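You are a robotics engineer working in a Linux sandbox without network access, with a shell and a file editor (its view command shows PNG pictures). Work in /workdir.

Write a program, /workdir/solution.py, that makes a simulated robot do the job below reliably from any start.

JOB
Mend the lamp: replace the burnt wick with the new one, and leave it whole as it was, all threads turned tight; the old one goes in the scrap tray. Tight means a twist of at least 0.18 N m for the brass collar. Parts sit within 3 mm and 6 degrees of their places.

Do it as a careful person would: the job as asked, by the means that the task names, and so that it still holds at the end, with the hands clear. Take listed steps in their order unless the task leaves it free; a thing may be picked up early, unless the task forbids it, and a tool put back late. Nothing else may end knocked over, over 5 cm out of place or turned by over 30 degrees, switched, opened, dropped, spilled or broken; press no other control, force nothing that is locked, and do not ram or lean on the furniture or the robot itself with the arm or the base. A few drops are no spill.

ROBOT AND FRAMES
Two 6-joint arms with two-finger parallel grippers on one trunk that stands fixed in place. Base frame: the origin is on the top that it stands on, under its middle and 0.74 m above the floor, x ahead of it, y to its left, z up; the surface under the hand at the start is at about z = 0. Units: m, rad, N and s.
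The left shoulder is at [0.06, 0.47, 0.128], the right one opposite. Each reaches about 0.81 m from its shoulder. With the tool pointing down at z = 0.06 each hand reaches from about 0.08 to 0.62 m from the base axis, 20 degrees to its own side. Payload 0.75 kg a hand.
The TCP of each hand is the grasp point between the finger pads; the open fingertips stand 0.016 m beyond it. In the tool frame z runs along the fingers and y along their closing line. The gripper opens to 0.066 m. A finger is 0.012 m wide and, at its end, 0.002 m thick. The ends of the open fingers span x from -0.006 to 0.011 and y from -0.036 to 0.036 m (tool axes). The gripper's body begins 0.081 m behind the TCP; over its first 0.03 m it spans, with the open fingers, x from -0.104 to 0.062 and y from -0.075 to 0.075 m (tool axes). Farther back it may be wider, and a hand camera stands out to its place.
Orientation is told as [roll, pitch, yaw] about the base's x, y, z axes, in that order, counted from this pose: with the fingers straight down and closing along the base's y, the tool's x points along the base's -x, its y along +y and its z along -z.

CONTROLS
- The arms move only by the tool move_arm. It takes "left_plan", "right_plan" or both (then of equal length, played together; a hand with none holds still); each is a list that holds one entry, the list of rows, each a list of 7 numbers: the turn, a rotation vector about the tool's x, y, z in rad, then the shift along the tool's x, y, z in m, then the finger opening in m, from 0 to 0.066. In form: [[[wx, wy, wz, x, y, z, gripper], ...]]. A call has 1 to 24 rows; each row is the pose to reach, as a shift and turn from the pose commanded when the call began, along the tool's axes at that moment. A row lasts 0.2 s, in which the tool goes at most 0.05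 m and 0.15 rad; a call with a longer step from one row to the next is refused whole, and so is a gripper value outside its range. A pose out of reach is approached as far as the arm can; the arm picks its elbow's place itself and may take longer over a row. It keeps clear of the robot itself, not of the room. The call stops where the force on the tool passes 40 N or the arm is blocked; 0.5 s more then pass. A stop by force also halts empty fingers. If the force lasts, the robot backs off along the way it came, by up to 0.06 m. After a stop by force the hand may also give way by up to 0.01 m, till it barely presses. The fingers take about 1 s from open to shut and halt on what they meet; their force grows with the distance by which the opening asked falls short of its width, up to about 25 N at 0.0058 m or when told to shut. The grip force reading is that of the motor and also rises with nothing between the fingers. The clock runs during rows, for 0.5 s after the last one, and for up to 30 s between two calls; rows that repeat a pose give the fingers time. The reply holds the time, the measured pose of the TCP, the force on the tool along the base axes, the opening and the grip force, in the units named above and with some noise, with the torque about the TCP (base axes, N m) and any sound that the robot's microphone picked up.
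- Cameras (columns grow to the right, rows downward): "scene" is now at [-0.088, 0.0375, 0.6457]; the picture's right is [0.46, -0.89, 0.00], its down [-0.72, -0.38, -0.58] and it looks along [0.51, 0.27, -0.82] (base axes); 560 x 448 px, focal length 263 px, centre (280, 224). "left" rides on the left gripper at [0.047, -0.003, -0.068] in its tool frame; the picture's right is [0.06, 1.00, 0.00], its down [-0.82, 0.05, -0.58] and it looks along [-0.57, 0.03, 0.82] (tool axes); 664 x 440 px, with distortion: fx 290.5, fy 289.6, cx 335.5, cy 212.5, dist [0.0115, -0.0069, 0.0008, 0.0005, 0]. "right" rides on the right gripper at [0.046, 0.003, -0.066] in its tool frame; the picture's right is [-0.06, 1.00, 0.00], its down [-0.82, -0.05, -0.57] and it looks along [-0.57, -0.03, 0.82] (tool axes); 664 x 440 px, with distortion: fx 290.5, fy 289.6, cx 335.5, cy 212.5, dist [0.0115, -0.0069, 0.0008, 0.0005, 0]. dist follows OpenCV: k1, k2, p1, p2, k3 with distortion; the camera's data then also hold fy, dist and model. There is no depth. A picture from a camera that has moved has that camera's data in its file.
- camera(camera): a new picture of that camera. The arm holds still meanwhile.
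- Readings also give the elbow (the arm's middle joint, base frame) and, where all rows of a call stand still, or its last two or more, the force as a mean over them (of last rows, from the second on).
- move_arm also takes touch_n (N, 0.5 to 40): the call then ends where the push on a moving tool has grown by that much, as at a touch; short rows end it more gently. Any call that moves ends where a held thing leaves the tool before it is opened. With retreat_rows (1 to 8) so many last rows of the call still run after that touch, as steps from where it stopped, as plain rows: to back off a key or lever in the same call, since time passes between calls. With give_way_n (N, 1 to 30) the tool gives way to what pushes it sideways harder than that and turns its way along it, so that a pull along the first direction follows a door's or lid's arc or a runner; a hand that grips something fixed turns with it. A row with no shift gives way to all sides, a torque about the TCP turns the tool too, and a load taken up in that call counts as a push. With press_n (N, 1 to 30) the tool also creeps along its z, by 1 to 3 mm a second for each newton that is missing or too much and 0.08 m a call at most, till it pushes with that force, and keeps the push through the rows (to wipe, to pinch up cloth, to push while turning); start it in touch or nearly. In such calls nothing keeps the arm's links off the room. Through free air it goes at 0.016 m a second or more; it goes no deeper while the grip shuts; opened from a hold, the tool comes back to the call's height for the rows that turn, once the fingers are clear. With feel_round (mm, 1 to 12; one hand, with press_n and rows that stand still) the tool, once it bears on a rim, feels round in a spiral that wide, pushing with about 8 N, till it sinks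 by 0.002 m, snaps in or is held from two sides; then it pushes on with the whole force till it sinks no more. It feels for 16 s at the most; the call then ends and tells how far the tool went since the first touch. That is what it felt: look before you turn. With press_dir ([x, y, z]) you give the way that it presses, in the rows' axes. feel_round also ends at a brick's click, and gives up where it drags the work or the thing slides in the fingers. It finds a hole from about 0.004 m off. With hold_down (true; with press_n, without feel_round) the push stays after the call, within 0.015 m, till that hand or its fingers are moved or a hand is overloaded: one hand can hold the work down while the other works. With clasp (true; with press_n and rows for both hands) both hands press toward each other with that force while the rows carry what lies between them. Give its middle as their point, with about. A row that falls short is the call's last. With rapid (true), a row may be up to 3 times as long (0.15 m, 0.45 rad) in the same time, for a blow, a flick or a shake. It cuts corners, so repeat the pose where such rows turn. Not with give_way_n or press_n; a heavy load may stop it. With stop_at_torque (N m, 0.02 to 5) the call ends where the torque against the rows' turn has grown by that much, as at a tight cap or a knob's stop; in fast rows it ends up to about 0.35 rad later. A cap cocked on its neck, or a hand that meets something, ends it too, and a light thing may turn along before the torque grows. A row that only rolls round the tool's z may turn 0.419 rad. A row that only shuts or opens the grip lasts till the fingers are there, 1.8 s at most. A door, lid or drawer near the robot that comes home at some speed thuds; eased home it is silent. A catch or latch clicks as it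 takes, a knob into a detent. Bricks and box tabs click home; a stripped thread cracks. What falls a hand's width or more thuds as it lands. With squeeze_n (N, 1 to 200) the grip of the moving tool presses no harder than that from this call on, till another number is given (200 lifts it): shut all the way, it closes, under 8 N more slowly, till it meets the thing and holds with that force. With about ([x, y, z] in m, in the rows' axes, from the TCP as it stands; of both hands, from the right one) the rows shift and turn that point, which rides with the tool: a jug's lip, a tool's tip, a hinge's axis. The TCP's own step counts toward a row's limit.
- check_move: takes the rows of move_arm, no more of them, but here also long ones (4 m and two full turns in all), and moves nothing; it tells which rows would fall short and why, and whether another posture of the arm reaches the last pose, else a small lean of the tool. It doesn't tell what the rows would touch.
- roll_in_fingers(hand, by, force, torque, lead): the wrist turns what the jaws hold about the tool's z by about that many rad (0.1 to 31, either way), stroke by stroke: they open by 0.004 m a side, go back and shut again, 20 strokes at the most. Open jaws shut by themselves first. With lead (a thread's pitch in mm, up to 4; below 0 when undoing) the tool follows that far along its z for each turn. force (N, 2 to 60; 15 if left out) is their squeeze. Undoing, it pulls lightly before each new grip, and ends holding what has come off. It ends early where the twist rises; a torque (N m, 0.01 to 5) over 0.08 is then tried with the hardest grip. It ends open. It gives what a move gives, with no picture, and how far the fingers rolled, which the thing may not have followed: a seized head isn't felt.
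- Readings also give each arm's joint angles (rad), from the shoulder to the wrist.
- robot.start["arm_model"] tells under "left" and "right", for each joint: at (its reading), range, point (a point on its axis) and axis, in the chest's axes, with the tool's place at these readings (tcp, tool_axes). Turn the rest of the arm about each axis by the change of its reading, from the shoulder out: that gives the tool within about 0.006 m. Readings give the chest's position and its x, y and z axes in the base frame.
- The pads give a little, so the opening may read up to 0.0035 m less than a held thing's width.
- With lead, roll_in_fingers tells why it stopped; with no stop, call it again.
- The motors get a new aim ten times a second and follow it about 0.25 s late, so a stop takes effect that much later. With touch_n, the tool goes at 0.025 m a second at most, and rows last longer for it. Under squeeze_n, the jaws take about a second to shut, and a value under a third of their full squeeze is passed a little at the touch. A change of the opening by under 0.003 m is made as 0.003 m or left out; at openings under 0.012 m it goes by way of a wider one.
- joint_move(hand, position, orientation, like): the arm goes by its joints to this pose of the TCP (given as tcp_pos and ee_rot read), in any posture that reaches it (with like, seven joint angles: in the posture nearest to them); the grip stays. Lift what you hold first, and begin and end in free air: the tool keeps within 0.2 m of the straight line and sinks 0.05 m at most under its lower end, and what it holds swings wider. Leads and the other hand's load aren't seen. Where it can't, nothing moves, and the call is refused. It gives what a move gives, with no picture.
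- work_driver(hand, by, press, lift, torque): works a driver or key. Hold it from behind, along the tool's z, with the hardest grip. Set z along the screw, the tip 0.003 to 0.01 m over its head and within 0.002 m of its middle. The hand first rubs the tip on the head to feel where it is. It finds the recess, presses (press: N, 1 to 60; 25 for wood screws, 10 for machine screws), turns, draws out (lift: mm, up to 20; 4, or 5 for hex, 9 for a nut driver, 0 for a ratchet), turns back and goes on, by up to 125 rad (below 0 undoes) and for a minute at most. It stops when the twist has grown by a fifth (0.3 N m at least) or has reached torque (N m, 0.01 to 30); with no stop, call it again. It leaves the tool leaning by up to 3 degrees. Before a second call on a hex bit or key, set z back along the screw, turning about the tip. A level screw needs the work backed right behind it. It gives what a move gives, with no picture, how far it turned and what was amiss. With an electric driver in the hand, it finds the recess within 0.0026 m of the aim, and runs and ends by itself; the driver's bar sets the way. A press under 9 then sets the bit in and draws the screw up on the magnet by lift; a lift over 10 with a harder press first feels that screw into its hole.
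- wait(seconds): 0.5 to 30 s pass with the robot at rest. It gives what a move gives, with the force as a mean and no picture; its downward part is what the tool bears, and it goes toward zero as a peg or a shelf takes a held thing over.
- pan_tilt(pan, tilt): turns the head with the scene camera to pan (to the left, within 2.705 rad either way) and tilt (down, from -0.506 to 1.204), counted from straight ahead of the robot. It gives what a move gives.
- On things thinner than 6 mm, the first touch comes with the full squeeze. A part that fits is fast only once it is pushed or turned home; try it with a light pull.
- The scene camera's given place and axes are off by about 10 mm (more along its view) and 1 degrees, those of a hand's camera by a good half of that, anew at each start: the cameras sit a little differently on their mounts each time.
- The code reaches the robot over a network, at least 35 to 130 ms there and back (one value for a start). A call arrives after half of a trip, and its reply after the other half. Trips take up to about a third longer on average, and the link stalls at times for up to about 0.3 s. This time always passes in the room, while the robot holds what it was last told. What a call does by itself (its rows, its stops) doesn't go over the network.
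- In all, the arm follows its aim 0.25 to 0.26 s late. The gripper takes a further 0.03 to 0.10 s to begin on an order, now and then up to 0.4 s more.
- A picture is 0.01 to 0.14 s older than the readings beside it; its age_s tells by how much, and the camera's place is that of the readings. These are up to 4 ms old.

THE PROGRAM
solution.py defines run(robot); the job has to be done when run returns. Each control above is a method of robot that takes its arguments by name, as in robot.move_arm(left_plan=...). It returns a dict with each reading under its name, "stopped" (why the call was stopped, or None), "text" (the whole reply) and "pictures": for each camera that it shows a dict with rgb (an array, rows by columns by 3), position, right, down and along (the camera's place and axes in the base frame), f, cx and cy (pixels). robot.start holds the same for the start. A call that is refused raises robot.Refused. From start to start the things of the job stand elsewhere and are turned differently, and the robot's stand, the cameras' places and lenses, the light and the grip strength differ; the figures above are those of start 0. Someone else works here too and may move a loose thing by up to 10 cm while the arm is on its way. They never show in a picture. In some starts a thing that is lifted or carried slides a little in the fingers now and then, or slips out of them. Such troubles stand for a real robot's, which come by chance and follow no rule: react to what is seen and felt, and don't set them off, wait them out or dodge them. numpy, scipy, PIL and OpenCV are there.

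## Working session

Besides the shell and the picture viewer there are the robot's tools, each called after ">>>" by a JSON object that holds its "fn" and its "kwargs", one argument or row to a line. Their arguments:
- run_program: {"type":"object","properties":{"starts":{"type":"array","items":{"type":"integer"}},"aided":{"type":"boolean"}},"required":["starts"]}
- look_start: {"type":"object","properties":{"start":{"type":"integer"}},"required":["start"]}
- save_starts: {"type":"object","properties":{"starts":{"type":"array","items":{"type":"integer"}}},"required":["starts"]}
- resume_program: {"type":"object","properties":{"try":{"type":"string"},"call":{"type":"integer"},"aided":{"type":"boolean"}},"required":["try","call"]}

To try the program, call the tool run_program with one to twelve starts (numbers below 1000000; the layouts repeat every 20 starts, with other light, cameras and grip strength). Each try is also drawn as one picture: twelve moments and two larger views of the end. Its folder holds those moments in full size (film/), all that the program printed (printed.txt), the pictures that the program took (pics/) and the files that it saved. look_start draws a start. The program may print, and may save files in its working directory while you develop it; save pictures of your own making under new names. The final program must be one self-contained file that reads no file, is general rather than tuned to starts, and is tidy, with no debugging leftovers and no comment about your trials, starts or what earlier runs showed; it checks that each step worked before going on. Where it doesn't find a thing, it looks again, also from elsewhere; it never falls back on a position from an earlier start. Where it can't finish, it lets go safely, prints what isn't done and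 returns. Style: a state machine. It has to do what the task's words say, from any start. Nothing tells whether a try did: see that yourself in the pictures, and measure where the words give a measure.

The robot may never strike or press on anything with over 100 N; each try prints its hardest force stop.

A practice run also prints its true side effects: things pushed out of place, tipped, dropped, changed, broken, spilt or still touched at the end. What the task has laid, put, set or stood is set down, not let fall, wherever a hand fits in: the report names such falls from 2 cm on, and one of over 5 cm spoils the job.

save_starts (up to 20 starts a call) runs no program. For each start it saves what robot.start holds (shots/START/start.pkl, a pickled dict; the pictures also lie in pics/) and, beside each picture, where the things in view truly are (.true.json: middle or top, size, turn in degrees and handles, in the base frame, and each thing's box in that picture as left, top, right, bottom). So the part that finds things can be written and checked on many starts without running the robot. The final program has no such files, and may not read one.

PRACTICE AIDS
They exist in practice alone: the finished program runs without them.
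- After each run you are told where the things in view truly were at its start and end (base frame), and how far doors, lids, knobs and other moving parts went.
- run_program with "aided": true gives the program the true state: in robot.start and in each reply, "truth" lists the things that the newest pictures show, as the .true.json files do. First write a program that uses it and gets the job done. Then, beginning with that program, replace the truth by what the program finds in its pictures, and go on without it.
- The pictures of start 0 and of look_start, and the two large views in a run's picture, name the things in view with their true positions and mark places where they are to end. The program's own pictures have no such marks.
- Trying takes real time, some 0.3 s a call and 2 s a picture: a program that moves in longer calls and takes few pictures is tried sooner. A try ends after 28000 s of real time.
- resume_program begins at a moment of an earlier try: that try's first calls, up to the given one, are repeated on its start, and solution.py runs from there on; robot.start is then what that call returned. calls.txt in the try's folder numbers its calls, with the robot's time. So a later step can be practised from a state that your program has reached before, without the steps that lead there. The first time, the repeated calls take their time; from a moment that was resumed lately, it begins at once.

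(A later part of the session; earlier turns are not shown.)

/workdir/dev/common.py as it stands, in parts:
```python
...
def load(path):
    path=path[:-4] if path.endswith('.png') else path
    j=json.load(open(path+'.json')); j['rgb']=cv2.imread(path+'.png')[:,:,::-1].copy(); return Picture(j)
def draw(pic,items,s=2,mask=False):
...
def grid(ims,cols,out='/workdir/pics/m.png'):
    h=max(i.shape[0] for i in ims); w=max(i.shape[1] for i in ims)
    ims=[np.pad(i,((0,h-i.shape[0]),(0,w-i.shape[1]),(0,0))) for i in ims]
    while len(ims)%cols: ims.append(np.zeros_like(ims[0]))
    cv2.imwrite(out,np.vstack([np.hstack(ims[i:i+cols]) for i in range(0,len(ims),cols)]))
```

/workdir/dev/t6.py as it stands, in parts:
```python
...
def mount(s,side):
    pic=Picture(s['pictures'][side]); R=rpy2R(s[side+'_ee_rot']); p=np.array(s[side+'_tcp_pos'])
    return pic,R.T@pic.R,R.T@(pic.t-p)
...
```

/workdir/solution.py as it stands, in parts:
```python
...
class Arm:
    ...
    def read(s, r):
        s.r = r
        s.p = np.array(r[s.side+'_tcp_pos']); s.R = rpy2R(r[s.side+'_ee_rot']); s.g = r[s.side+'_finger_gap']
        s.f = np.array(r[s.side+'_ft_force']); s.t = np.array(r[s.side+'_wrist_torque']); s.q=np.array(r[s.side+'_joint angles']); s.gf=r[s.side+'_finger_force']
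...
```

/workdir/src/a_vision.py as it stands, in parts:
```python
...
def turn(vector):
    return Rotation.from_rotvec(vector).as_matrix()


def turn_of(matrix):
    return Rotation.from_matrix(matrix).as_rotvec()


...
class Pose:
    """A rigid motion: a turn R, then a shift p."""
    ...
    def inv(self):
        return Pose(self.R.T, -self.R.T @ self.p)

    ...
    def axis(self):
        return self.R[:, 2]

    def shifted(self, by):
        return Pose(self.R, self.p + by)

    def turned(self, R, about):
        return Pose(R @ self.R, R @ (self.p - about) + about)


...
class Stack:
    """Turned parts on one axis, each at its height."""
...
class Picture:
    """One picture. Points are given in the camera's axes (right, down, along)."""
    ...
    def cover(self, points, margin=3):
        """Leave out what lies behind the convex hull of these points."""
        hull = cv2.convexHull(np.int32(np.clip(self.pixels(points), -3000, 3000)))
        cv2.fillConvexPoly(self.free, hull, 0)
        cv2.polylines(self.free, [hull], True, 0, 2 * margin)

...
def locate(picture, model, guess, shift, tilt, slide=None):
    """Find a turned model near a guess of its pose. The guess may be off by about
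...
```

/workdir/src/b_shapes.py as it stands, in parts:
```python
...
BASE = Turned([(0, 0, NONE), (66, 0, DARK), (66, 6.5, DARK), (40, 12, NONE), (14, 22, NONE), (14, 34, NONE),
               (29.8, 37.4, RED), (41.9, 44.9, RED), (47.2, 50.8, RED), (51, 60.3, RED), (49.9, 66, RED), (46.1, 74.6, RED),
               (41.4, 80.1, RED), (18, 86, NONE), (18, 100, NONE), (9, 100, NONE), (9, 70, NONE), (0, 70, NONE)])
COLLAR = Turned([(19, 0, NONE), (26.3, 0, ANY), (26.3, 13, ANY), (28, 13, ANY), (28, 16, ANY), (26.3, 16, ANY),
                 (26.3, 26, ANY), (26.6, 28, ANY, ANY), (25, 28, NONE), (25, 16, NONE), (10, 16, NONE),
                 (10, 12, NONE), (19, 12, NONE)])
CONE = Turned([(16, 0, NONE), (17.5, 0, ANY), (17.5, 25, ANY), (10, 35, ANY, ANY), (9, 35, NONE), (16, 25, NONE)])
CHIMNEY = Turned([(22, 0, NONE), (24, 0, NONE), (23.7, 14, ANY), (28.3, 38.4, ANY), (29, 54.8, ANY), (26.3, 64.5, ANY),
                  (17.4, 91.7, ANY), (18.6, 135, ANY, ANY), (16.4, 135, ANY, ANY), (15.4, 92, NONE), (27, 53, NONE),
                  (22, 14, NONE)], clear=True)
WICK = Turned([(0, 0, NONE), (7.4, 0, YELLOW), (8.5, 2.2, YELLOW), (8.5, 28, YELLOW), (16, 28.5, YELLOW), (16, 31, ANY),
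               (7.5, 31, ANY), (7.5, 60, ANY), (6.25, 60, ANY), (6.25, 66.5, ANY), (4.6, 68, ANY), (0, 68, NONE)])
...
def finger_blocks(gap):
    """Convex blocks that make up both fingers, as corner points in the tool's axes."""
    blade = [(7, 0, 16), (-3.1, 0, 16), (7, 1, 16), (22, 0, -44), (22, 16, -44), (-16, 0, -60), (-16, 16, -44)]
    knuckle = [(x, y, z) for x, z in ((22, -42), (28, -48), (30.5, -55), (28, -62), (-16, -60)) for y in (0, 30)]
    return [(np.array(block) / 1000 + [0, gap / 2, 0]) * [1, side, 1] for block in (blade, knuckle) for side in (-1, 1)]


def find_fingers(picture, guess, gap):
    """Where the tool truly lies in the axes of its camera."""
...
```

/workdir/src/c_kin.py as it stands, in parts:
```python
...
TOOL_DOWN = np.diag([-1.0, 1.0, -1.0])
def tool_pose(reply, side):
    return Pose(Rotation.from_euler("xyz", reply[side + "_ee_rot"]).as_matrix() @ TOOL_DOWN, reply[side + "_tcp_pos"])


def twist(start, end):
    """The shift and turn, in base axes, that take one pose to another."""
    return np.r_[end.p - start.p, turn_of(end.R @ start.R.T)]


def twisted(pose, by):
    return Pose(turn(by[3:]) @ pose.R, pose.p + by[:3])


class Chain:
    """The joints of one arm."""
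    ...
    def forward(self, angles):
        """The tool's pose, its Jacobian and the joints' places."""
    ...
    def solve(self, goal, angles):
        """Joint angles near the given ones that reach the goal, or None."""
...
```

```bash
cd /workdir; cat > dev/t11.py <<'EOF'
from common import *
from c_kin import *
from scipy.optimize import least_squares
s=pickle.load(open('/workdir/runs/003_start0/start.pkl','rb')); C=Chain(s,'left')
pic=Picture(s['pictures']['left']); T=find_fingers(pic,pic.pose.inv@tool_pose(s,'left'),0.066).pose
LAMP=Stack((BASE,0),(COLLAR,.091),(CHIMNEY,.107)); O=[]
for D,sel in (('/workdir/runs/003_start0/',[0,1,8,12,13,14,15,16,17,18,34,35,36,37,38,39,40]),('/workdir/runs/002_start0/',[1,2,5,6,7,8])):
    L=pickle.load(open(D+'log.pkl','rb')); pics=sorted(glob.glob(D+'pics/*_left.png'))[1:]; k=-1
    for d in L:
        if d['tag']=='pic':
            k+=1
            if k not in sel: continue
            pic=load(pics[k])
            for b in finger_blocks(0.066): pic.cover(T(b))
            F=locate(pic,LAMP,T@tool.inv@Pose(p=(.297,.15,0)),0.006,0.03,0.01)
            O.append((q,tool,T.inv@F.pose,F.support))
        else: tool=tool_pose(d,'left'); q=np.array(d['left_joint angles'])[C.used]
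def grav(q):
    t,J,P=C.forward(q); ax=J[3:].T
    pts=[(P[1]+P[2])/2,(P[2]+P[4])/2,P[4]*.7+t.p*.3]; m=[1.2,1.2,1.0]; first=[1,2,5]
    return np.array([sum(mm*np.cross(p-P[j],[0,0,-9.8])@ax[j] for p,mm,f in zip(pts,m,first) if f>=j) for j in range(6)])
def res(x,flex,out=False):
    r=[]
    for q,tool,rel,sup in O:
        J=C.forward(q)[1]; w=twisted(tool,J@(x[:6]+flex*x[6:12]*grav(q)))@rel
        r.append(np.r_[(w([0,0,.12])-[.295+x[12],.15+x[13],.12])*1000,np.degrees(w.axis[:2])*3])
    if out: return np.array(r)/[1,1,1,3,3]
    return np.r_[np.ravel(r),x[:6]/0.1,x[6:12]/0.03,x[12:]/0.1]
for flex in (0,1):
    o=least_squares(res,np.zeros(14),args=(flex,)); print(np.degrees(o.x[:12]),o.x[12:]*1000); r=res(o.x,flex,True); print(r.std(0),abs(r).max(0))
print(np.c_[r,[o[3] for o in O]].round(1))
EOF
cd dev; time python3 t11.py
```

```text
[ 6.085 -0.252 -0.134  1.459  0.62   0.374 -0.     0.     0.     0.     0.     0.   ] [-37.549 -29.843]
[0.662 0.409 0.764 0.3   0.315] [2.333 1.054 2.203 1.354 0.872]
[ 4.606 -0.436  0.848  1.438  0.598  0.492 -0.     0.027 -0.212 -1.385  1.434  0.   ] [-28.905 -23.664]
[0.612 0.372 0.681 0.288 0.303] [1.92  1.    2.117 1.307 0.891]
[[ 0.1 -0.  -0.4  0.1 -0.1  0.7]
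 [ 0.4 -0.6  0.2  0.1 -0.1  0.7]
 [-0.2  0.1  0.3  0.  -0.1  0.7]
 [-0.2  0.1  0.3  0.  -0.2  0.7]
 [-0.1 -0.2  0.3  0.  -0.1  0.7]
 [-0.1  0.1  0.3 -0.  -0.1  0.7]
 [-0.6 -0.1  0.4  0.1 -0.2  0.7]
 [-0.1 -0.1  0.   0.  -0.   0.7]
 [-0.2  0.   0.5  0.  -0.1  0.7]
 [-0.5  0.5  0.1 -0.4 -0.6  0.7]
 [-0.2 -0.1  0.2  0.1 -0.2  0.7]
 [ 0.1 -0.1  0.3  0.  -0.1  0.7]
 [-0.4  0.2  0.   0.1 -0.2  0.7]
 [ 0.5  0.3 -0.2  0.1 -0.2  0.7]
 [ 0.5  0.2  0.2  0.2 -0.1  0.7]
 [ 0.   0.2  0.3  0.1 -0.2  0.7]
 [-0.5 -0.  -1.2  0.1 -0.4  0.7]
 [ 0.5 -0.9 -0.2  0.   0.5  0.7]
 [ 0.8 -0.5 -0.1 -0.1  0.6  0.7]
 [ 0.2 -0.1 -0.9  0.2 -0.2  0.7]
 [ 0.6  1.   1.   0.4 -0.   0.7]
 [-1.9 -0.4  2.1  0.2 -0.2  0.7]
 [ 1.4  0.3 -1.3  1.3  0.9  0.9]]
real	0m11.586s
user	0m11.421s
sys	0m0.312s
```

```bash
cd /workdir; cat > src/d_hand.py <<'EOF'
from c_kin import *


OPEN = 0.066


class Trouble(Exception):
    """A step did not go as it should."""


class Hand:
    """One arm with its gripper and camera. Poses are true ones, as far as the
    arm's joint offsets are known from what its camera has seen."""

    def __init__(self, robot, side):
        self.robot, self.side = robot, side
        self.chain = Chain(robot.start, side)
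        self.offsets = np.zeros(6)
        self.sightings = []
        self.sag = np.array([0, 0.012, 0.009, 0, 0, 0.002])
        self.play = np.array([0.003, 0.011, 0.008, 0.002, 0.005, 0.003])
        self.take(robot.start)
        self.command = self.chain.forward(self.angles - self.sag)[0]
        self.opening = self.gap
        self.mount = None

    def take(self, reply):
        self.reply = reply
        self.read = tool_pose(reply, self.side)
        self.gap = reply[self.side + "_finger_gap"]
        angles = np.array(reply[self.side + "_joint angles"])[self.chain.used]
        solved = self.chain.solve(self.read, angles)
        self.angles = angles if solved is None else solved

    @property
    def pose(self):
        return self.chain.forward(self.angles + self.offsets)[0]

    def lag(self):
        """How far each joint stands from its command."""
        commanded = self.chain.solve(self.command, self.angles)
        return self.sag.copy() if commanded is None else self.angles - commanded

    def resync(self):
        """Guess the commanded pose after a call that has changed it."""
        self.command = self.chain.forward(self.angles - self.sag)[0]

    def move(self, *goals, gap=None, step=0.03, spin=0.12, free=True, **options):
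        """Go along straight lines through the goals. Each joint's command leads by
        its friction and sag, which are learnt from moves through free air."""
        self.opening = self.opening if gap is None else gap
        here, angles, lag = self.pose, self.angles + self.offsets, self.lag()
        commands, run = [], np.zeros(6)
        for goal in goals:
            whole = twist(here, goal)
            count = max(1, int(np.ceil(max(np.linalg.norm(whole[:3]) / step, np.linalg.norm(whole[3:]) / spin))))
            for k in range(1, count + 1):
                onward = self.chain.solve(twisted(here, whole * k / count), angles)
                if onward is None:
                    raise Trouble("a pose is out of reach")
                change, angles = onward - angles, onward
                run = np.where(run * change > 0, run + change, change)
                lag = np.clip(lag - 8 * change, self.sag - self.play, self.sag + self.play)
                commands.append(self.chain.forward(angles - self.offsets - lag)[0])
            here = goal
        self.send(commands, **options)
        if free and not self.reply["stopped"]:
            surprise = np.clip(self.lag() - lag, -0.01, 0.01) * (np.abs(run) > 0.003)
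            self.sag += 0.5 * surprise
            self.play = np.clip(self.play - 0.25 * surprise * np.sign(run), 0.001, 0.03)
        return not self.reply["stopped"]

    def send(self, commands, **options):
        poses, last = [], self.command
        for command in commands:
            whole = twist(last, command)
            count = max(1, int(np.ceil(max(np.linalg.norm(whole[:3]) / 0.048, np.linalg.norm(whole[3:]) / 0.145))))
            poses += [twisted(last, whole * k / count) for k in range(1, count + 1)]
            last = command
        for first in range(0, len(poses), 24):
            batch = poses[first:first + 24]
            steps = [self.command.inv @ pose for pose in batch]
            rows = [[*map(float, turn_of(s.R)), *map(float, s.p), float(self.opening)] for s in steps]
            self.take(self.robot.move_arm(**{self.side + "_plan": [rows]}, **options))
            self.command = batch[-1]
            if self.reply["stopped"]:
                return self.resync()

    def settle(self, goal, within=0.0006, tries=3):
        """Go to a pose and correct until the readings show it."""
        for _ in range(tries):
            self.move(goal)
            miss = twist(self.pose, goal)
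            if np.linalg.norm(miss[:3]) < within and np.linalg.norm(miss[3:]) < 12 * within:
                break

    def grip(self, gap, **options):
        self.opening = gap
        self.send([self.command], **options)

    def look(self):
        picture = Picture(self.robot.camera(camera=self.side)["pictures"][self.side])
        if self.mount is None:
            fit = find_fingers(picture, picture.pose.inv @ self.read, self.gap)
            if fit.support < 0.6:
                raise Trouble("the hand's camera does not show the fingers")
            self.mount = fit.pose
        for block in finger_blocks(self.gap):
            picture.cover(self.mount(block))
        return picture

    @property
    def camera(self):
        return self.pose @ self.mount.inv

    def calibrate(self, name, seen, foot, tilt_error):
        """Refit the joint offsets to all the upright things seen so far. The thing
        is at seen in the camera's axes, with its foot at that height."""
        tool, J, _ = self.chain.forward(self.angles)
        thing = tool @ self.mount.inv @ seen
        point = thing(UP * (0.06 - foot))
        shifts = J[:3] + np.cross(J[3:].T, point - tool.p).T
        leans = np.cross(J[3:].T, thing.axis).T[:2]
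        self.sightings.append((name, self.angles[:5], np.r_[shifts, leans],
                               np.r_[UP * 0.06 - point, -thing.axis[:2]], tilt_error))
        names = sorted({sighting[0] for sighting in self.sightings})
        rows = [np.c_[np.diag(1 / np.array([0.01, 0.02, 0.03, 0.06, 0.06, 0.03])), np.zeros((6, 2 * len(names) + 1))]]
        for name, angles, slopes, misses, tilt_error in self.sightings:
            places = np.zeros((5, 2 * len(names)))
            places[[0, 1], 2 * names.index(name) + np.arange(2)] = -1
            errors = np.r_[0.001, 0.001, 0.0015, tilt_error, tilt_error]
            errors *= 1 + 2 * np.linalg.norm(angles - self.angles[:5])
            rows.append(np.c_[slopes, places, misses] / errors[:, None])
        rows = np.vstack(rows)
        self.offsets = np.linalg.lstsq(rows[:, :-1], rows[:, -1], rcond=None)[0][:6]

    def upright(self, at, spin=0.0):
        """The tool pointing down at a point, facing away from the shoulder but for spin."""
        away = np.asarray(at) - self.chain.shoulder
        return Pose(turn(UP * (np.arctan2(away[1], away[0]) + spin)) @ TOOL_DOWN, at)
EOF
cat > dev/build.py <<'EOF'
import sys,glob,re
parts=sorted(glob.glob('/workdir/src/[a-z]_*.py'))
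if len(sys.argv)>1 and sys.argv[1].startswith('upto='):
    parts=[p for p in parts if p.split('/')[-1][0]<=sys.argv[1][5]]; sys.argv.pop(1)
out=''
for p in parts+sys.argv[1:]:
    s=open(p).read(); s=re.sub(r'^from [a-z]_\w+ import \*\n','',s,flags=re.M)
    out+=('\n\n' if out else '')+s.strip('\n')+'\n'
open('/workdir/solution.py','w').write(out)
EOF
cat > dev/dbg0.py <<'EOF'
import pickle
np.set_printoptions(suppress=True,linewidth=200,precision=1,floatmode='fixed')
VIEWS=[]
def truth(h,*names):
    for t in h.reply.get('truth',[]):
        if any(n in t['name'] for n in names) and 'centre' in t: print('     TRUE',t['name'],t['centre'],'yaw',t['yaw'],'tilt',t['tilt'],t['foot_top_z'])
def state(h,tag):
    r=h.reply; s=h.side
    print(f"{tag}: t={r['time']} p={h.pose.p*1000} ax={np.degrees(h.pose.axis[:2])} gap={h.gap} gf={r[s+'_finger_force']} f={r[s+'_ft_force']} tq={r[s+'_wrist_torque']} lag={h.lag()*1000} stop={r['stopped']}", {k:v for k,v in r.items() if not k.startswith(('left','right','chest','head')) and k not in('truth','text','pictures','time','stopped')} or '')
def keep(h,pic,tag,**kw):
    VIEWS.append(dict(tag=tag,rgb=pic.rgb,free=np.packbits(pic.free),f=pic.f,centre=pic.centre,dist=pic.dist,cam=(h.camera.R,h.camera.p),mount=(h.mount.R,h.mount.p),gap=h.gap,truth=h.reply.get('truth'),**kw))
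    pickle.dump(VIEWS[-1],open(f'v{len(VIEWS):03d}.pkl','wb'))
EOF
cat > dev/e3.py <<'EOF'
def see(h,name,model,at,foot=0.0,shift=0.005,tilt=0.03,cal=0.005):
    pic=h.look(); F=locate(pic,model,h.camera.inv@Pose(p=at),shift,tilt,shift*1.5)
    if cal and F.support>0.45: h.calibrate(name,F.pose,foot,cal)
    w=h.camera@F.pose; keep(h,pic,name,pose=(F.pose.R,F.pose.p))
    print('  see',name,'%.2f'%F.support,F.count,w.p*1000,np.degrees(w.axis[:2]),'offs',np.degrees(h.offsets))
    return w
def over(h,p,z):
    g=h.upright([p[0],p[1],z]); return g.shifted(-0.0025*g.R[:,0])
def orbit(h,name,model,p,zc,d=0.05,cal=0.005):
    for pitch,spin in ((0.0,0),(0.35,0.0),(0.7,0.0),(0.35,0.7),(0.2,-0.7)):
        g=h.upright([p[0],p[1],zc+d],spin); g=g.turned(turn(-g.R[:,1]*pitch),np.array([p[0],p[1],zc]))
        h.move(g); see(h,name,model,p,cal=cal)
def run(robot):
    h=Hand(robot,'left'); L=np.array([0.295,0.15,0]); LAMP=Stack((BASE,0),(COLLAR,.091),(CHIMNEY,.107))
    h.move(over(h,L,0.30)); state(h,'over')
    L=see(h,'lamp',LAMP,L,shift=0.01,tilt=0.05).p
    h.settle(over(h,L,0.265)); state(h,'over')
    L=see(h,'lamp',LAMP,L).p
    h.move(over(h,L,0.227),step=0.01); state(h,'down'); print(over(h,L,0.227).p*1000)
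    h.settle(over(h,L,0.227)); state(h,'down'); see(h,'lamp',LAMP,L)
    h.grip(0.0,squeeze_n=15); state(h,'grip'); truth(h,'chimney','base')
    h.move(over(h,L,0.275),step=0.01); state(h,'lift'); truth(h,'chimney','base','cone')
    keep(h,h.look(),'held chimney')
    S=np.array([0.31,0.31,0])
    h.move(over(h,S,0.275),over(h,S,0.135)); state(h,'above'); truth(h,'chimney'); keep(h,h.look(),'held chimney')
    for z in (0.124,0.120,0.116): h.move(over(h,S,z),step=0.005,free=False); state(h,'set'); truth(h,'chimney')
    h.grip(OPEN); state(h,'open'); truth(h,'chimney')
    h.move(over(h,S,0.165)); see(h,'chim',Stack((CHIMNEY,0)),S,cal=None)
    B=Stack((BASE,0),(COLLAR,.091),(CONE,.107))
    h.move(over(h,S,0.19),over(h,L,0.19)); L=see(h,'lamp',B,L).p
    orbit(h,'lampcone',B,L,0.125,0.06)
    h.settle(over(h,L,0.165)); L=see(h,'lamp',B,L).p
    h.grip(0.046); h.move(over(h,L,0.137),step=0.01);h.settle(over(h,L,0.137)); state(h,'down'); see(h,'lamp',B,L)
    h.grip(0.0,squeeze_n=15); state(h,'grip'); truth(h,'cone','base')
    h.move(over(h,L,0.18),step=0.01); state(h,'lift'); truth(h,'cone'); keep(h,h.look(),'held cone')
    S=np.array([0.17,0.28,0])
    h.move(over(h,S,0.18),over(h,S,0.045)); state(h,'above'); truth(h,'cone'); keep(h,h.look(),'held cone')
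    for z in (0.034,0.030,0.026): h.move(over(h,S,z),step=0.005,free=False); state(h,'set'); truth(h,'cone')
    h.grip(OPEN); state(h,'open'); truth(h,'cone')
    h.move(over(h,S,0.07)); orbit(h,'cone',Stack((CONE,0)),S,0.025,0.04,None)
    B=Stack((BASE,0),(COLLAR,.091),(WICK,.072))
    h.move(over(h,S,0.19),over(h,L,0.19)); L=see(h,'lamp',B,L).p
    orbit(h,'lampcollar',B,L,0.125,0.05)
    h.settle(over(h,L,0.15)); L=see(h,'lamp',B,L).p
    g=h.upright([L[0],L[1],0.110])
    h.move(g,step=0.01);h.settle(g); state(h,'down'); see(h,'lamp',B,L)
    h.grip(0.0,squeeze_n=200); state(h,'grip'); truth(h,'collar','base')
EOF
python3 dev/build.py dev/dbg0.py dev/e3.py
```

```text
(no output)
```

>>> {"fn": "run_program", "kwargs": {
  "starts": [0],
  "aided": true
}}

```text
start 0: the program ran to its end; ended at 90 s after 82 calls; force stops 0; side effects: lamp collar is still touched; picture: runs/004_start0/film.png
truly, at the start (base frame, m): new wick middle [0.294, 0.007, 0.034], turned -172.0 degrees; flame cone middle [0.295, 0.15, 0.124], turned -90.0 degrees; glass chimney middle [0.295, 0.15, 0.174], turned -90.0 degrees; brass collar middle [0.295, 0.15, 0.105], turned -90.0 degrees; burnt wick middle [0.295, 0.15, 0.106], turned -90.0 degrees; lamp scrap top [0.255, 0.46, 0.004], turned -90.0 degrees; oil lamp base middle [0.295, 0.15, 0.05], turned -90.0 degrees; scrap tray middle [0.255, 0.46, 0.011], turned -90.0 degrees; leaflet middle [0.513, 0.164, 0.133], turned -97.0 degrees; wick holder middle [0.235, -0.15, 0.017], turned -90.0 degrees
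truly, at the end (base frame, m): new wick middle [0.294, 0.007, 0.034], turned -172.0 degrees; flame cone middle [0.172, 0.283, 0.018], turned -97.0 degrees; glass chimney middle [0.309, 0.315, 0.068], turned -68.0 degrees; brass collar middle [0.295, 0.15, 0.105], turned -90.0 degrees; burnt wick middle [0.295, 0.15, 0.106], turned -90.0 degrees; lamp scrap top [0.255, 0.46, 0.004], turned -90.0 degrees; oil lamp base middle [0.295, 0.15, 0.05], turned -90.0 degrees; leaflet middle [0.513, 0.164, 0.133], turned -97.0 degrees; wick holder middle [0.235, -0.15, 0.017], turned -90.0 degrees; scrap tray middle [0.255, 0.46, 0.011], turned -90.0 degrees
0.7, -0.1, 3.9] tq=[0.12, 0.1, 0.04] lag=[ 3.6  2.3  3.5 -3.5 -0.5 11.6] stop=None 
     TRUE flame cone [0.172, 0.283, 0.023] yaw -96.0 tilt 1 [0.005, 0.041]
set: t=51.3 p=[171.5 276.7  29.7] ax=[ 0.2 -0.1] gap=0.034 gf=14.9 f=[-0.8, -1.2, 3.1] tq=[0.1, 0.13, 0.05] lag=[ 4.1  6.3  2.6 -4.0 -1.6 12.8] stop=None 
     TRUE flame cone [0.172, 0.283, 0.019] yaw -96.0 tilt 1 [0.001, 0.037]
set: t=52.2 p=[171.4 276.6  27.8] ax=[-0.1 -0.5] gap=0.034 gf=14.7 f=[-0.8, 1.7, 12.0] tq=[0.21, 0.1, 0.05] lag=[-1.8 -1.6  0.9  5.5  5.8 -3.6] stop=None 
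     TRUE flame cone [0.172, 0.283, 0.018] yaw -97.0 tilt 0 [0.0, 0.035]
open: t=54.6 p=[171.5 276.6  27.7] ax=[-0.1 -0.5] gap=0.066 gf=0.0 f=[-0.9, 1.3, 1.0] tq=[0.0, -0.03, 0.0] lag=[-2.2 -1.1  0.9  5.5  5.4 -1.9] stop=None 
     TRUE flame cone [0.172, 0.283, 0.018] yaw -97.0 tilt 0 [0.0, 0.035]
  see cone 0.47 128 [170.5 278.3  -2.3] [0.5 0.6] offs [ 0.0 -0.3 -0.0  1.5  0.3 -0.2]
  see cone 0.54 128 [170.5 278.6   1.4] [-0.0  0.8] offs [ 0.0 -0.3 -0.0  1.5  0.3 -0.2]
  see cone 0.66 135 [170.3 279.4   1.9] [-0.7  0.7] offs [ 0.0 -0.3 -0.0  1.5  0.3 -0.2]
  see cone 0.47 125 [172.1 277.8  -3.9] [2.4 0.9] offs [ 0.0 -0.3 -0.0  1.5  0.3 -0.2]
  see cone 0.49 130 [169.7 278.3  -0.6] [ 0.3 -1.2] offs [ 0.0 -0.3 -0.0  1.5  0.3 -0.2]
  see lamp 0.74 361 [292.3 144.4  -0.5] [ 0.1 -0.1] offs [ 0.0 -0.4  0.1  1.5  0.3 -0.1]
  see lampcollar 0.70 365 [291.7 145.0  -0.4] [ 0.2 -0.0] offs [ 0.0 -0.4  0.1  1.5  0.3  0.0]
  see lampcollar 0.64 343 [291.5 145.0   0.5] [-0.0  0.0] offs [ 0.0 -0.4  0.2  1.5  0.3 -0.1]
  see lampcollar 0.65 342 [290.2 146.7   0.8] [-0.0  0.1] offs [ 0.0 -0.6  0.5  1.5  0.4  0.1]
  see lampcollar 0.69 348 [292.6 144.8   0.6] [0.0 0.3] offs [ 0.0 -0.3  0.1  1.5  0.4 -0.6]
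  see lampcollar 0.76 336 [291.0 144.7  -0.2] [-0.2 -0.6] offs [ 0.0 -0.3  0.1  1.7  0.3 -0.3]
  see lamp 0.70 372 [291.8 144.8   0.1] [ 0.1 -0.1] offs [ 0.0 -0.4  0.1  1.5  0.3 -0.2]
down: t=87.9 p=[290.0 145.0 103.8] ax=[-0.5  1.0] gap=0.066 gf=0.0 f=[4.2, -4.3, -1.3] tq=[0.12, -0.01, -0.01] lag=[  2.1 118.8 -66.5 -16.0  66.1  10.2] stop=None 
  see lamp 0.67 470 [291.8 144.5   0.0] [0.2 0.0] offs [ 0.0 -0.4  0.2  1.5  0.3 -0.3]
grip: t=90.3 p=[291.2 144.8 105.1] ax=[-0.3  0.5] gap=0.0524 gf=24.4 f=[3.7, -3.0, -1.7] tq=[-0.06, -0.16, 0.0] lag=[ -1.3 113.4 -64.2 -13.9  59.3  11.3] stop=None 
     TRUE brass collar [0.295, 0.15, 0.105] yaw -90.0 tilt 0 [0.091, 0.119]
     TRUE oil lamp base [0.295, 0.15, 0.05] yaw -90.0 tilt 0 [0.0, 0.1]
```

```bash
cd /workdir; cut -c1-190 runs/004_start0/printed.txt | head -48; cat >> dev/common.py <<'EOF'
def view(path):
    v=pickle.load(open(path,'rb')); R=v['cam'][0]
    pic=Picture(dict(rgb=v['rgb'],f=v['f'][0],fy=v['f'][1],cx=v['centre'][0],cy=v['centre'][1],dist=v['dist'],right=R[:,0],down=R[:,1],along=R[:,2],position=v['cam'][1]))
    pic.free=np.unpackbits(v['free'])[:pic.free.size].reshape(pic.free.shape).copy()
    v['mount']=Pose(*v['mount'])
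    for k in ('pose','guess'):
        if k in v: v[k]=Pose(*v[k])
    return pic,v
EOF
cat > dev/t12.py <<'EOF'
from common import *
D=sys.argv[1]; ims=[]
for k in sys.argv[2:]:
    pic,v=view(f'{D}/v{int(k):03d}.pkl'); im=draw(pic,[])[:620,360:980].copy(); cv2.putText(im,k+v['tag'],(4,14),0,0.5,(0,255,0),1); ims.append(im)
grid(ims,3)
EOF
cd dev; python3 t12.py ../runs/004_start0 4 12 14 16 18 23
```

```text
over: t=2.2 p=[296.6 146.0 295.6] ax=[-0.2  0.4] gap=0.066 gf=0.1 f=[-4.9, 6.2, -6.4] tq=[-0.04, 0.05, -0.01] lag=[ 0.2  8.0 22.5  0.5 -0.5  4.3] stop=None 
  see lamp 0.74 451 [292.8 144.4   0.1] [-0.0 -0.0] offs [-0.0 -0.2 -0.2  1.3  0.4 -0.0]
over: t=5.9 p=[294.0 142.9 266.7] ax=[ 0.0 -0.0] gap=0.066 gf=0.1 f=[-0.2, 1.3, -4.5] tq=[-0.17, -0.02, -0.03] lag=[-2.5 28.2 18.1  1.0 -1.9 -3.2] stop=None 
  see lamp 0.70 489 [292.7 144.2   0.2] [-0.1 -0.0] offs [-0.0 -0.2 -0.2  1.4  0.4  0.0]
down: t=7.8 p=[293.9 142.7 226.1] ax=[ 0.0 -0.2] gap=0.066 gf=0.1 f=[5.8, -7.5, 1.9] tq=[0.08, 0.12, -0.02] lag=[-3.5 27.3 12.1  3.3 -5.2  0.1] stop=None 
[294.2 142.2 227.0]
down: t=8.5 p=[294.4 142.6 227.3] ax=[ 0.2 -0.2] gap=0.066 gf=0.0 f=[-5.1, 5.8, -3.6] tq=[-0.14, -0.01, -0.01] lag=[ -2.9   2.7  26.7   0.3 -11.2   3.2] stop=None 
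  see lamp 0.62 561 [292.7 144.2   0.3] [ 0.0 -0.0] offs [-0.0 -0.1 -0.2  1.4  0.4  0.0]
grip: t=10.9 p=[294.9 141.8 226.8] ax=[-0.1  0.2] gap=0.0364 gf=14.0 f=[-2.9, 3.8, 0.2] tq=[-0.06, -0.09, -0.01] lag=[-2.6 11.7 15.5  0.3 -0.2 -1.8] stop=None 
     TRUE glass chimney [0.295, 0.15, 0.174] yaw -90.0 tilt 0 [0.107, 0.242]
     TRUE oil lamp base [0.295, 0.15, 0.05] yaw -90.0 tilt 0 [0.0, 0.1]
lift: t=12.5 p=[295.1 141.5 274.1] ax=[-0.1  0.3] gap=0.0364 gf=14.4 f=[-4.2, 7.2, -5.4] tq=[-0.1, -0.13, 0.03] lag=[-2.3 11.3 18.3 -4.0 -4.5 -0.4] stop=None 
     TRUE flame cone [0.295, 0.15, 0.124] yaw -90.0 tilt 0 [0.107, 0.142]
     TRUE glass chimney [0.296, 0.15, 0.222] yaw -90.0 tilt 0 [0.154, 0.289]
     TRUE oil lamp base [0.295, 0.15, 0.05] yaw -90.0 tilt 0 [0.0, 0.1]
above: t=15.4 p=[313.1 308.8 138.0] ax=[ 0.2 -0.1] gap=0.0364 gf=13.8 f=[0.9, 0.8, 2.8] tq=[0.13, 0.04, -0.02] lag=[ 0.6  6.3  2.0 -1.7  3.5  1.0] stop=None 
     TRUE glass chimney [0.311, 0.315, 0.085] yaw -68.0 tilt 1 [0.018, 0.153]
set: t=16.6 p=[312.1 309.3 124.4] ax=[-0.2  0.0] gap=0.0364 gf=14.3 f=[0.8, 0.1, 3.2] tq=[0.1, 0.14, 0.01] lag=[-4.9  7.6  1.7  2.3  6.6 -4.5] stop=None 
     TRUE glass chimney [0.309, 0.316, 0.072] yaw -68.0 tilt 0 [0.004, 0.139]
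set: t=17.4 p=[312.3 308.8 120.2] ax=[-0.1 -0.0] gap=0.0364 gf=14.9 f=[0.2, -0.4, 6.6] tq=[0.17, 0.18, 0.04] lag=[-3.7  7.7  2.3  2.2  3.9 -2.9] stop=None 
     TRUE glass chimney [0.31, 0.315, 0.068] yaw -68.0 tilt 0 [0.0, 0.135]
set: t=18.2 p=[313.5 308.0 120.4] ax=[ 0.4 -0.2] gap=0.0364 gf=14.1 f=[1.0, -0.8, 13.8] tq=[0.09, 0.29, 0.08] lag=[-2.9  1.1 -5.7  1.1  9.6  0.4] stop=None 
     TRUE glass chimney [0.31, 0.315, 0.068] yaw -68.0 tilt 1 [0.0, 0.136]
open: t=20.2 p=[313.6 308.2 120.4] ax=[ 0.4 -0.2] gap=0.066 gf=0.0 f=[0.1, 1.0, 0.1] tq=[-0.17, -0.05, 0.02] lag=[-3.0  1.0 -5.6  0.0  9.5  0.8] stop=None 
     TRUE glass chimney [0.309, 0.315, 0.068] yaw -68.0 tilt 0 [0.0, 0.135]
  see chim 0.69 207 [310.9 309.8   0.4] [-0.6  0.2] offs [-0.0 -0.1 -0.2  1.4  0.4  0.0]
  see lamp 0.72 413 [292.9 144.1  -0.4] [-0.0 -0.1] offs [-0.0 -0.2 -0.2  1.5  0.4  0.0]
  see lampcone 0.70 425 [292.8 144.1  -0.4] [ 0.0 -0.0] offs [-0.0 -0.2 -0.2  1.5  0.4  0.0]
  see lampcone 0.66 342 [292.2 144.5   0.4] [-0.0  0.0] offs [ 0.0 -0.3  0.0  1.5  0.4  0.2]
  see lampcone 0.68 307 [290.4 146.2   0.5] [-0.1  0.1] offs [ 0.0 -0.4  0.3  1.5  0.5  0.3]
  see lampcone 0.68 338 [292.6 144.8   0.5] [0.2 0.2] offs [ 0.0 -0.3  0.1  1.4  0.4 -0.4]
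  see lampcone 0.75 367 [290.9 144.2   0.0] [-0.2 -0.5] offs [ 0.0 -0.3  0.0  1.7  0.3 -0.3]
  see lamp 0.69 452 [291.9 144.6  -0.1] [0.1 0.0] offs [ 0.0 -0.4  0.1  1.5  0.4 -0.2]
down: t=42.5 p=[293.4 142.2 137.2] ax=[ 0.1 -0.1] gap=0.0451 gf=0.0 f=[0.0, -1.3, 2.8] tq=[-0.04, 0.02, 0.01] lag=[-0.3  8.5  3.6  0.2 -3.6 -4.9] stop=None 
  see lamp 0.65 441 [292.3 144.2   1.1] [0.0 0.1] offs [ 0.0 -0.3 -0.0  1.5  0.3 -0.2]
grip: t=44.7 p=[293.2 142.5 135.2] ax=[-0.1  0.2] gap=0.034 gf=14.7 f=[-1.0, 0.2, 4.6] tq=[0.0, 0.05, 0.02] lag=[-0.1 11.3  5.2  0.2 -1.9  2.2] stop=None 
     TRUE flame cone [0.295, 0.15, 0.124] yaw -90.0 tilt 0 [0.107, 0.142]
     TRUE oil lamp base [0.295, 0.15, 0.05] yaw -90.0 tilt 0 [0.0, 0.1]
lift: t=46.3 p=[293.1 143.3 176.5] ax=[-0.4  0.3] gap=0.034 gf=14.2 f=[1.3, -0.1, -4.0] tq=[-0.19, -0.01, 0.05] lag=[-0.8 31.7 21.0  1.4 -3.8  6.4] stop=None 
     TRUE flame cone [0.295, 0.151, 0.165] yaw -90.0 tilt 0 [0.148, 0.183]
above: t=49.3 p=[171.3 277.0  46.7] ax=[ 0.3 -0.3] gap=0.034 gf=14.9 f=[0.3, 0.2, 3.1] tq=[0.03, 0.11, 0.06] lag=[-0.8  2.4  3.3 -0.7  3.5  4.4] stop=None 
     TRUE flame cone [0.172, 0.283, 0.036] yaw -96.0 tilt 1 [0.018, 0.054]
set: t=50.6 p=[171.4 276.9  34.4] ax=[ 0.2 -0.3] gap=0.034 gf=14.9 f=[-0.7, -0.1, 3.9] tq=[0.12, 0.1, 0.04] lag=[ 3.6  2.3  3.5 -3.5 -0.5 11.6] stop=None 
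     TRUE flame cone [0.172, 0.283, 0.023] yaw -96.0 tilt 1 [0.005, 0.041]
set: t=51.3 p=[171.5 276.7  29.7] ax=[ 0.2 -0.1] gap=0.034 gf=14.9 f=[-0.8, -1.2, 3.1] tq=[0.1, 0.13, 0.05] lag=[ 4.1  6.3  2.6 -4.0 -1.6 12.8] stop=None 
     TRUE flame cone [0.172, 0.283, 0.019] yaw -96.0 tilt 1 [0.001, 0.037]
set: t=52.2 p=[171.4 276.6  27.8] ax=[-0.1 -0.5] gap=0.034 gf=14.7 f=[-0.8, 1.7, 12.0] tq=[0.21, 0.1, 0.05] lag=[-1.8 -1.6  0.9  5.5  5.8 -3.6] stop=None 
     TRUE flame cone [0.172, 0.283, 0.018] yaw -97.0 tilt 0 [0.0, 0.035]
```

View /workdir/pics/m.png

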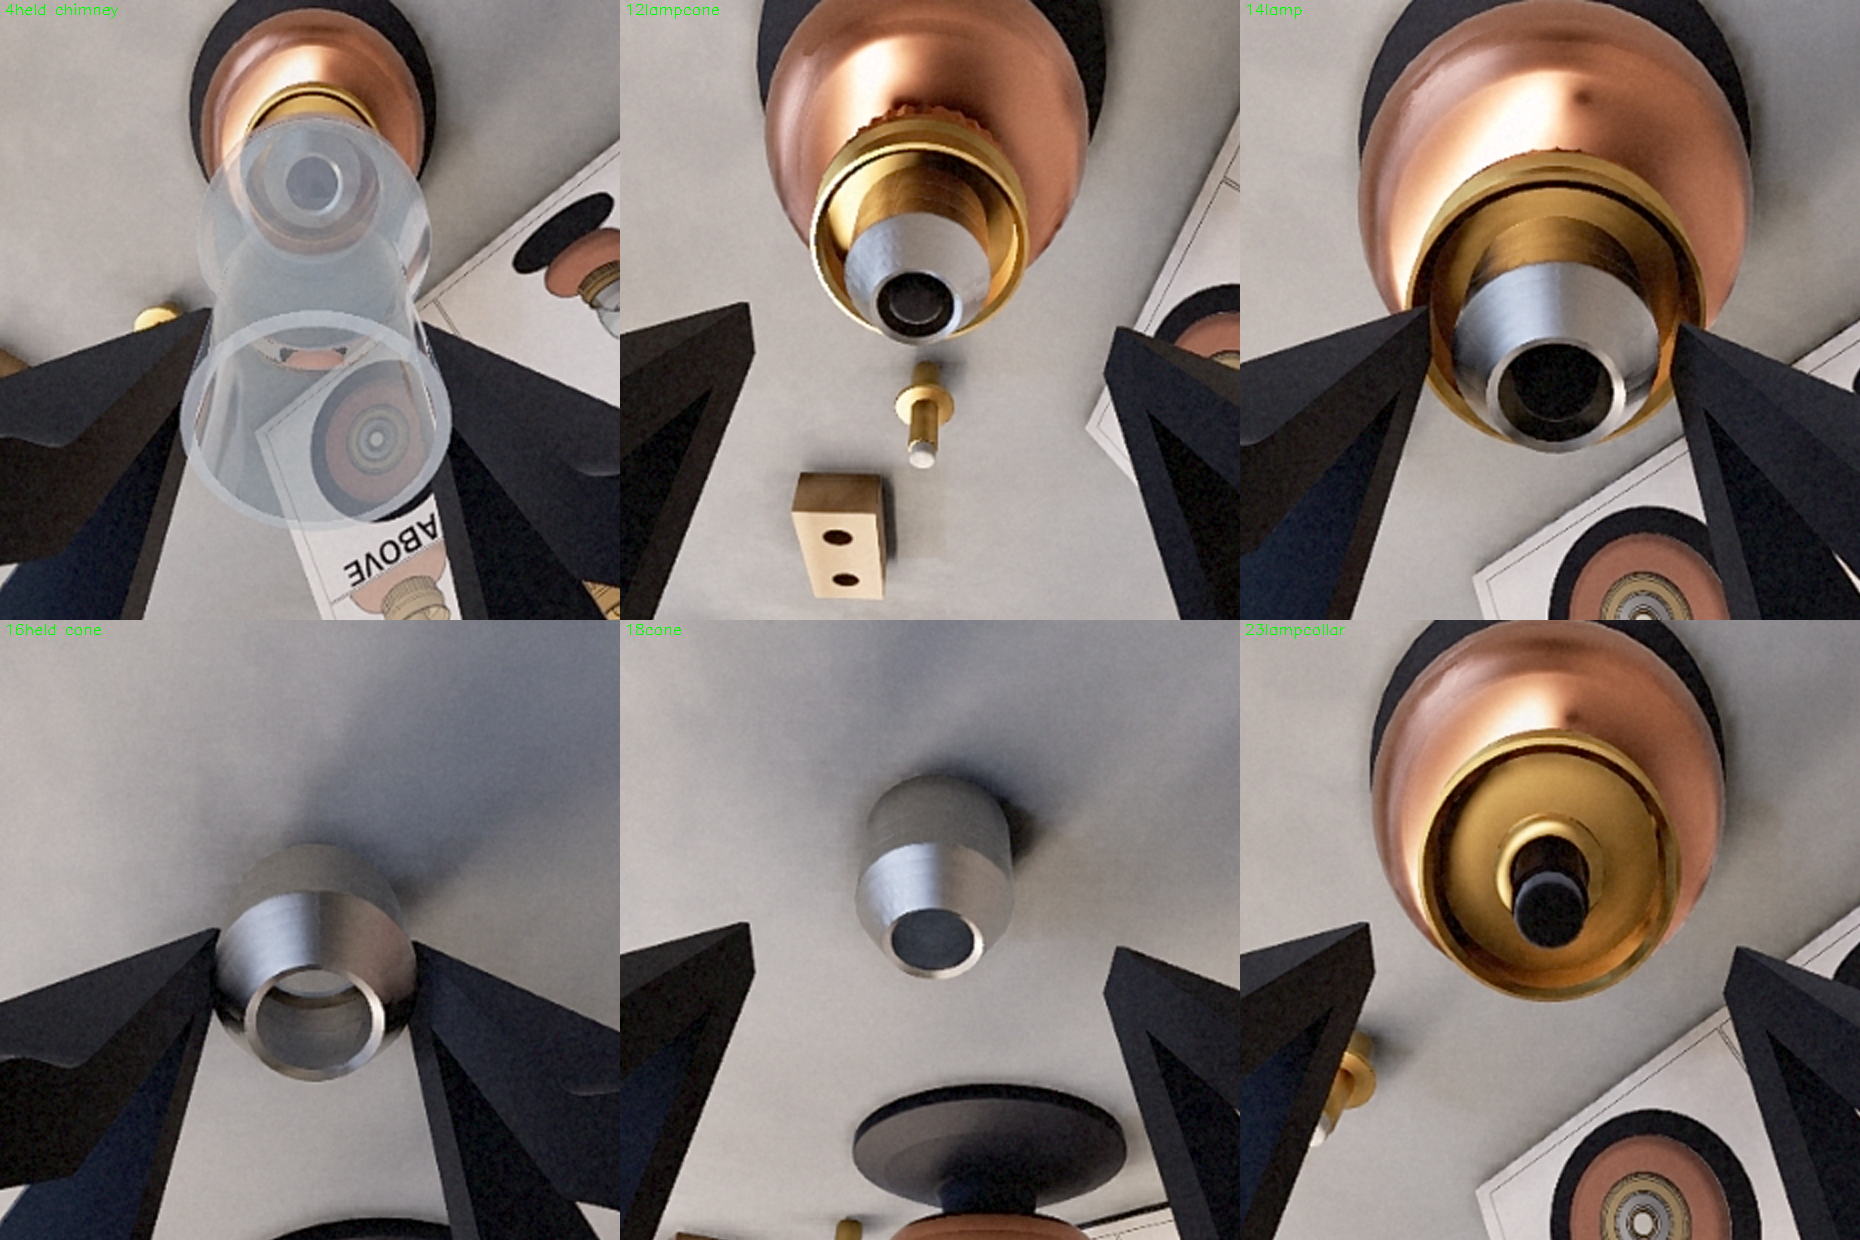

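```bash
cd /workdir; python3 - <<'EOF'
p='/workdir/src/d_hand.py'; s=open(p).read()
s=s.replace('''        if free and not self.reply["stopped"]:
            surprise = np.clip(self.lag() - lag, -0.01, 0.01) * (np.abs(run) > 0.003)
            self.sag += 0.5 * surprise
''','''        if free and not self.reply["stopped"]:
            surprise = (self.lag() - lag) * (np.abs(run) > 0.003)
            if self.adrift or np.abs(surprise).max() > 0.025:
                self.command = self.chain.forward(self.angles - lag)[0]
                self.adrift = np.abs(run[1:3]).min() < 0.01
                return True
            self.sag += 0.5 * surprise
''')
s=s.replace('''        self.command = self.chain.forward(self.angles - self.sag)[0]
        self.opening''','''        self.resync()
        self.opening''')
s=s.replace('''        self.command = self.chain.forward(self.angles - self.sag)[0]

    def move''','''        self.command = self.chain.forward(self.angles - self.sag)[0]
        self.adrift = True

    def move''')
open(p,'w').write(s)
EOF
cat >> dev/dbg0.py <<'EOF'
class Spy:
    def __init__(s,r): s._r=r; s.start=r.start; s.Refused=r.Refused; s.n=0; s.f=open('replies.txt','w')
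    def __getattr__(s,name):
        def call(**kw):
            s.n+=1; r=getattr(s._r,name)(**kw)
            t=[l for l in r['text'].split('\n') if not l.startswith(('left_','right_','chest','head','left joints','right joints','time','taken'))]
            s.f.write(f"{s.n} {name} { {k:v for k,v in kw.items() if 'plan' not in k} } {t}\n"); s.f.flush()
            if t and name!='camera': print('   TEXT',s.n,t)
            return r
        return call
def save(h,name,**kw):
    r=h.robot; h.robot=None; print('SAVED',name,'at call',r.n+getattr(r,'n0',0)); pickle.dump((h.__dict__,kw),open(name+'.pkl','wb')) if 0 else None
    d=dict(h.__dict__); d['chain']={k:((v.R,v.p) if isinstance(v,Pose) else v) for k,v in h.chain.__dict__.items()}
    d={k:(('POSE',v.R,v.p) if isinstance(v,Pose) else v) for k,v in d.items()}; pickle.dump((d,kw),open(name+'.pkl','wb')); h.robot=r
def restore(robot,path):
    d,kw=pickle.load(open(path,'rb')); h=Hand.__new__(Hand); c=Chain.__new__(Chain); c.__dict__=d['chain']; c.tool=Pose(*c.tool)
    h.__dict__={k:(Pose(*v[1:]) if isinstance(v,tuple) and v[0]=='POSE' else v) for k,v in d.items()}; h.chain=c; h.robot=robot
    return h,kw
EOF
python3 - <<'EOF'
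s=open('/workdir/dev/e3.py').read()
head=s[:s.index('def run')]; open('/workdir/dev/eh.py','w').write(head)
b=s[s.index('def run'):]
b=b.replace("    h=Hand(robot,'left');","    robot=Spy(robot); h=Hand(robot,'left');")
b=b.replace("    orbit(h,'lampcone',B,L,0.125,0.06)\n","").replace("; orbit(h,'cone',Stack((CONE,0)),S,0.025,0.04,None)","").replace("    orbit(h,'lampcollar',B,L,0.125,0.05)\n","")
b=b[:b.index("    h.grip(0.0,squeeze_n=200)")]
b+='''    save(h,'atcollar',L=L)
    def at(spin,dz=0): return h.upright([L[0],L[1],0.110+dz],spin)
    h.move(at(-2.5),spin=0.14); state(h,'wound'); see(h,'lamp',B,L)
    h.grip(0.0,squeeze_n=200); state(h,'grip'); truth(h,'collar','base')
    for a in (-2.4,-2.3,-2.2,-2,-1.5,-1,0,1,2,2.5):
        h.move(at(a,(a+2.5)*0.003/6.28),free=False); state(h,'turn %.1f'%a); truth(h,'collar','base')
    h.grip(OPEN); state(h,'open'); truth(h,'collar','base','burnt')
    see(h,'lamp',B,L,cal=None)
    save(h,'stroke1',L=L)
'''
open('/workdir/dev/e4.py','w').write(b)
EOF
python3 dev/build.py dev/dbg0.py dev/eh.py dev/e4.py
```

```text
(no output)
```

>>> {"fn": "run_program", "kwargs": {
  "starts": [0],
  "aided": true
}}

```text
start 0: the program crashed; ended at 56 s after 55 calls; force stops 0; side effects: none; picture: runs/005_start0/film.png
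truly, at the start (base frame, m): new wick middle [0.294, 0.007, 0.034], turned -172.0 degrees; flame cone middle [0.295, 0.15, 0.124], turned -90.0 degrees; glass chimney middle [0.295, 0.15, 0.174], turned -90.0 degrees; brass collar middle [0.295, 0.15, 0.105], turned -90.0 degrees; burnt wick middle [0.295, 0.15, 0.106], turned -90.0 degrees; lamp scrap top [0.255, 0.46, 0.004], turned -90.0 degrees; oil lamp base middle [0.295, 0.15, 0.05], turned -90.0 degrees; scrap tray middle [0.255, 0.46, 0.011], turned -90.0 degrees; leaflet middle [0.513, 0.164, 0.133], turned -97.0 degrees; wick holder middle [0.235, -0.15, 0.017], turned -90.0 degrees
truly, at the end (base frame, m): new wick middle [0.294, 0.007, 0.034], turned -172.0 degrees; flame cone middle [0.172, 0.283, 0.018], turned -97.0 degrees; glass chimney middle [0.309, 0.314, 0.068], turned -68.0 degrees; brass collar middle [0.295, 0.15, 0.105], turned -90.0 degrees; burnt wick middle [0.295, 0.15, 0.106], turned -90.0 degrees; lamp scrap top [0.255, 0.46, 0.004], turned -90.0 degrees; oil lamp base middle [0.295, 0.15, 0.05], turned -90.0 degrees; leaflet middle [0.513, 0.164, 0.133], turned -97.0 degrees; wick holder middle [0.235, -0.15, 0.017], turned -90.0 degrees; scrap tray middle [0.255, 0.46, 0.011], turned -90.0 degrees
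0, 0.1]
lift: t=37.5 p=[295.1 142.1 179.8] ax=[-0.2  0.4] gap=0.034 gf=14.3 f=[1.1, -0.7, -3.2] tq=[-0.17, -0.07, -0.01] lag=[-7.4 27.3 13.6  5.0  4.4 -4.0] stop=None 
     TRUE flame cone [0.297, 0.148, 0.17] yaw -90.0 tilt 1 [0.152, 0.187]
above: t=40.5 p=[169.2 276.9  46.3] ax=[ 0.1 -0.3] gap=0.034 gf=14.8 f=[-0.3, -0.8, 3.2] tq=[0.09, 0.11, 0.07] lag=[ 2.6 -9.6  1.2 -0.4  9.2 11.8] stop=None 
     TRUE flame cone [0.17, 0.282, 0.036] yaw -96.0 tilt 1 [0.018, 0.054]
set: t=41.7 p=[171.3 278.3  34.2] ax=[-0.0  0.1] gap=0.034 gf=14.7 f=[-0.6, 0.0, 3.1] tq=[0.12, 0.11, 0.01] lag=[ 0.6 -9.0  1.3  3.7 10.8  5.2] stop=None 
     TRUE flame cone [0.172, 0.284, 0.024] yaw -96.0 tilt 1 [0.006, 0.042]
set: t=42.5 p=[170.3 277.7  30.1] ax=[-0.1  0.2] gap=0.034 gf=14.1 f=[1.0, -1.2, 3.1] tq=[0.06, 0.08, 0.02] lag=[-2.7 -7.0 -0.3 -0.9 12.3  7.4] stop=None 
     TRUE flame cone [0.171, 0.283, 0.02] yaw -96.0 tilt 1 [0.002, 0.038]
set: t=43.3 p=[170.6 277.0  27.5] ax=[-0.1  0.2] gap=0.034 gf=15.0 f=[-0.4, 1.4, 11.8] tq=[0.22, 0.05, 0.04] lag=[ 6.1 -7.7 -6.0 -0.8 20.7  6.7] stop=None 
     TRUE flame cone [0.172, 0.282, 0.018] yaw -97.0 tilt 0 [0.0, 0.035]
open: t=44.9 p=[170.5 277.3  27.2] ax=[-0.2  0.3] gap=0.066 gf=0.0 f=[-1.2, -0.2, -1.5] tq=[-0.13, -0.06, -0.03] lag=[ 5.8 -7.1 -5.2 -0.9 20.4  6.5] stop=None 
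     TRUE flame cone [0.172, 0.283, 0.018] yaw -97.0 tilt 0 [0.0, 0.035]
  see lamp 0.77 355 [293.4 144.1  -0.3] [ 0.0 -0.1] offs [-0.0 -0.2 -0.2  1.4  0.4  0.0]
  see lamp 0.71 397 [293.0 143.8  -0.0] [0.1 0.0] offs [-0.0 -0.1 -0.2  1.4  0.4  0.0]
down: t=56.0 p=[292.3 143.8 111.0] ax=[-0.1  0.2] gap=0.066 gf=0.0 f=[-3.4, 4.2, -2.4] tq=[-0.11, -0.12, -0.01] lag=[-1.3  5.9 17.0 -0.4  2.9 -0.6] stop=None 
  see lamp 0.68 460 [293.3 143.7   0.7] [-0.1  0.2] offs [ 0.0 -0.1 -0.1  1.4  0.4 -0.0]
Traceback (most recent call last):
  File "solution.py", line 682, in run
    save(h,'atcollar',L=L)
    ~~~~^^^^^^^^^^^^^^^^^^
  File "solution.py", line 627, in save
    r=h.robot; h.robot=None; print('SAVED',name,'at call',r.n+getattr(r,'n0',0)); pickle.dump((h.__dict__,kw),open(name+'.pkl','wb')) if 0 else None
                                                          ~~~^~~~~~~~~~~~~~~~~~
TypeError: unsupported operand type(s) for +: 'int' and 'function'
```

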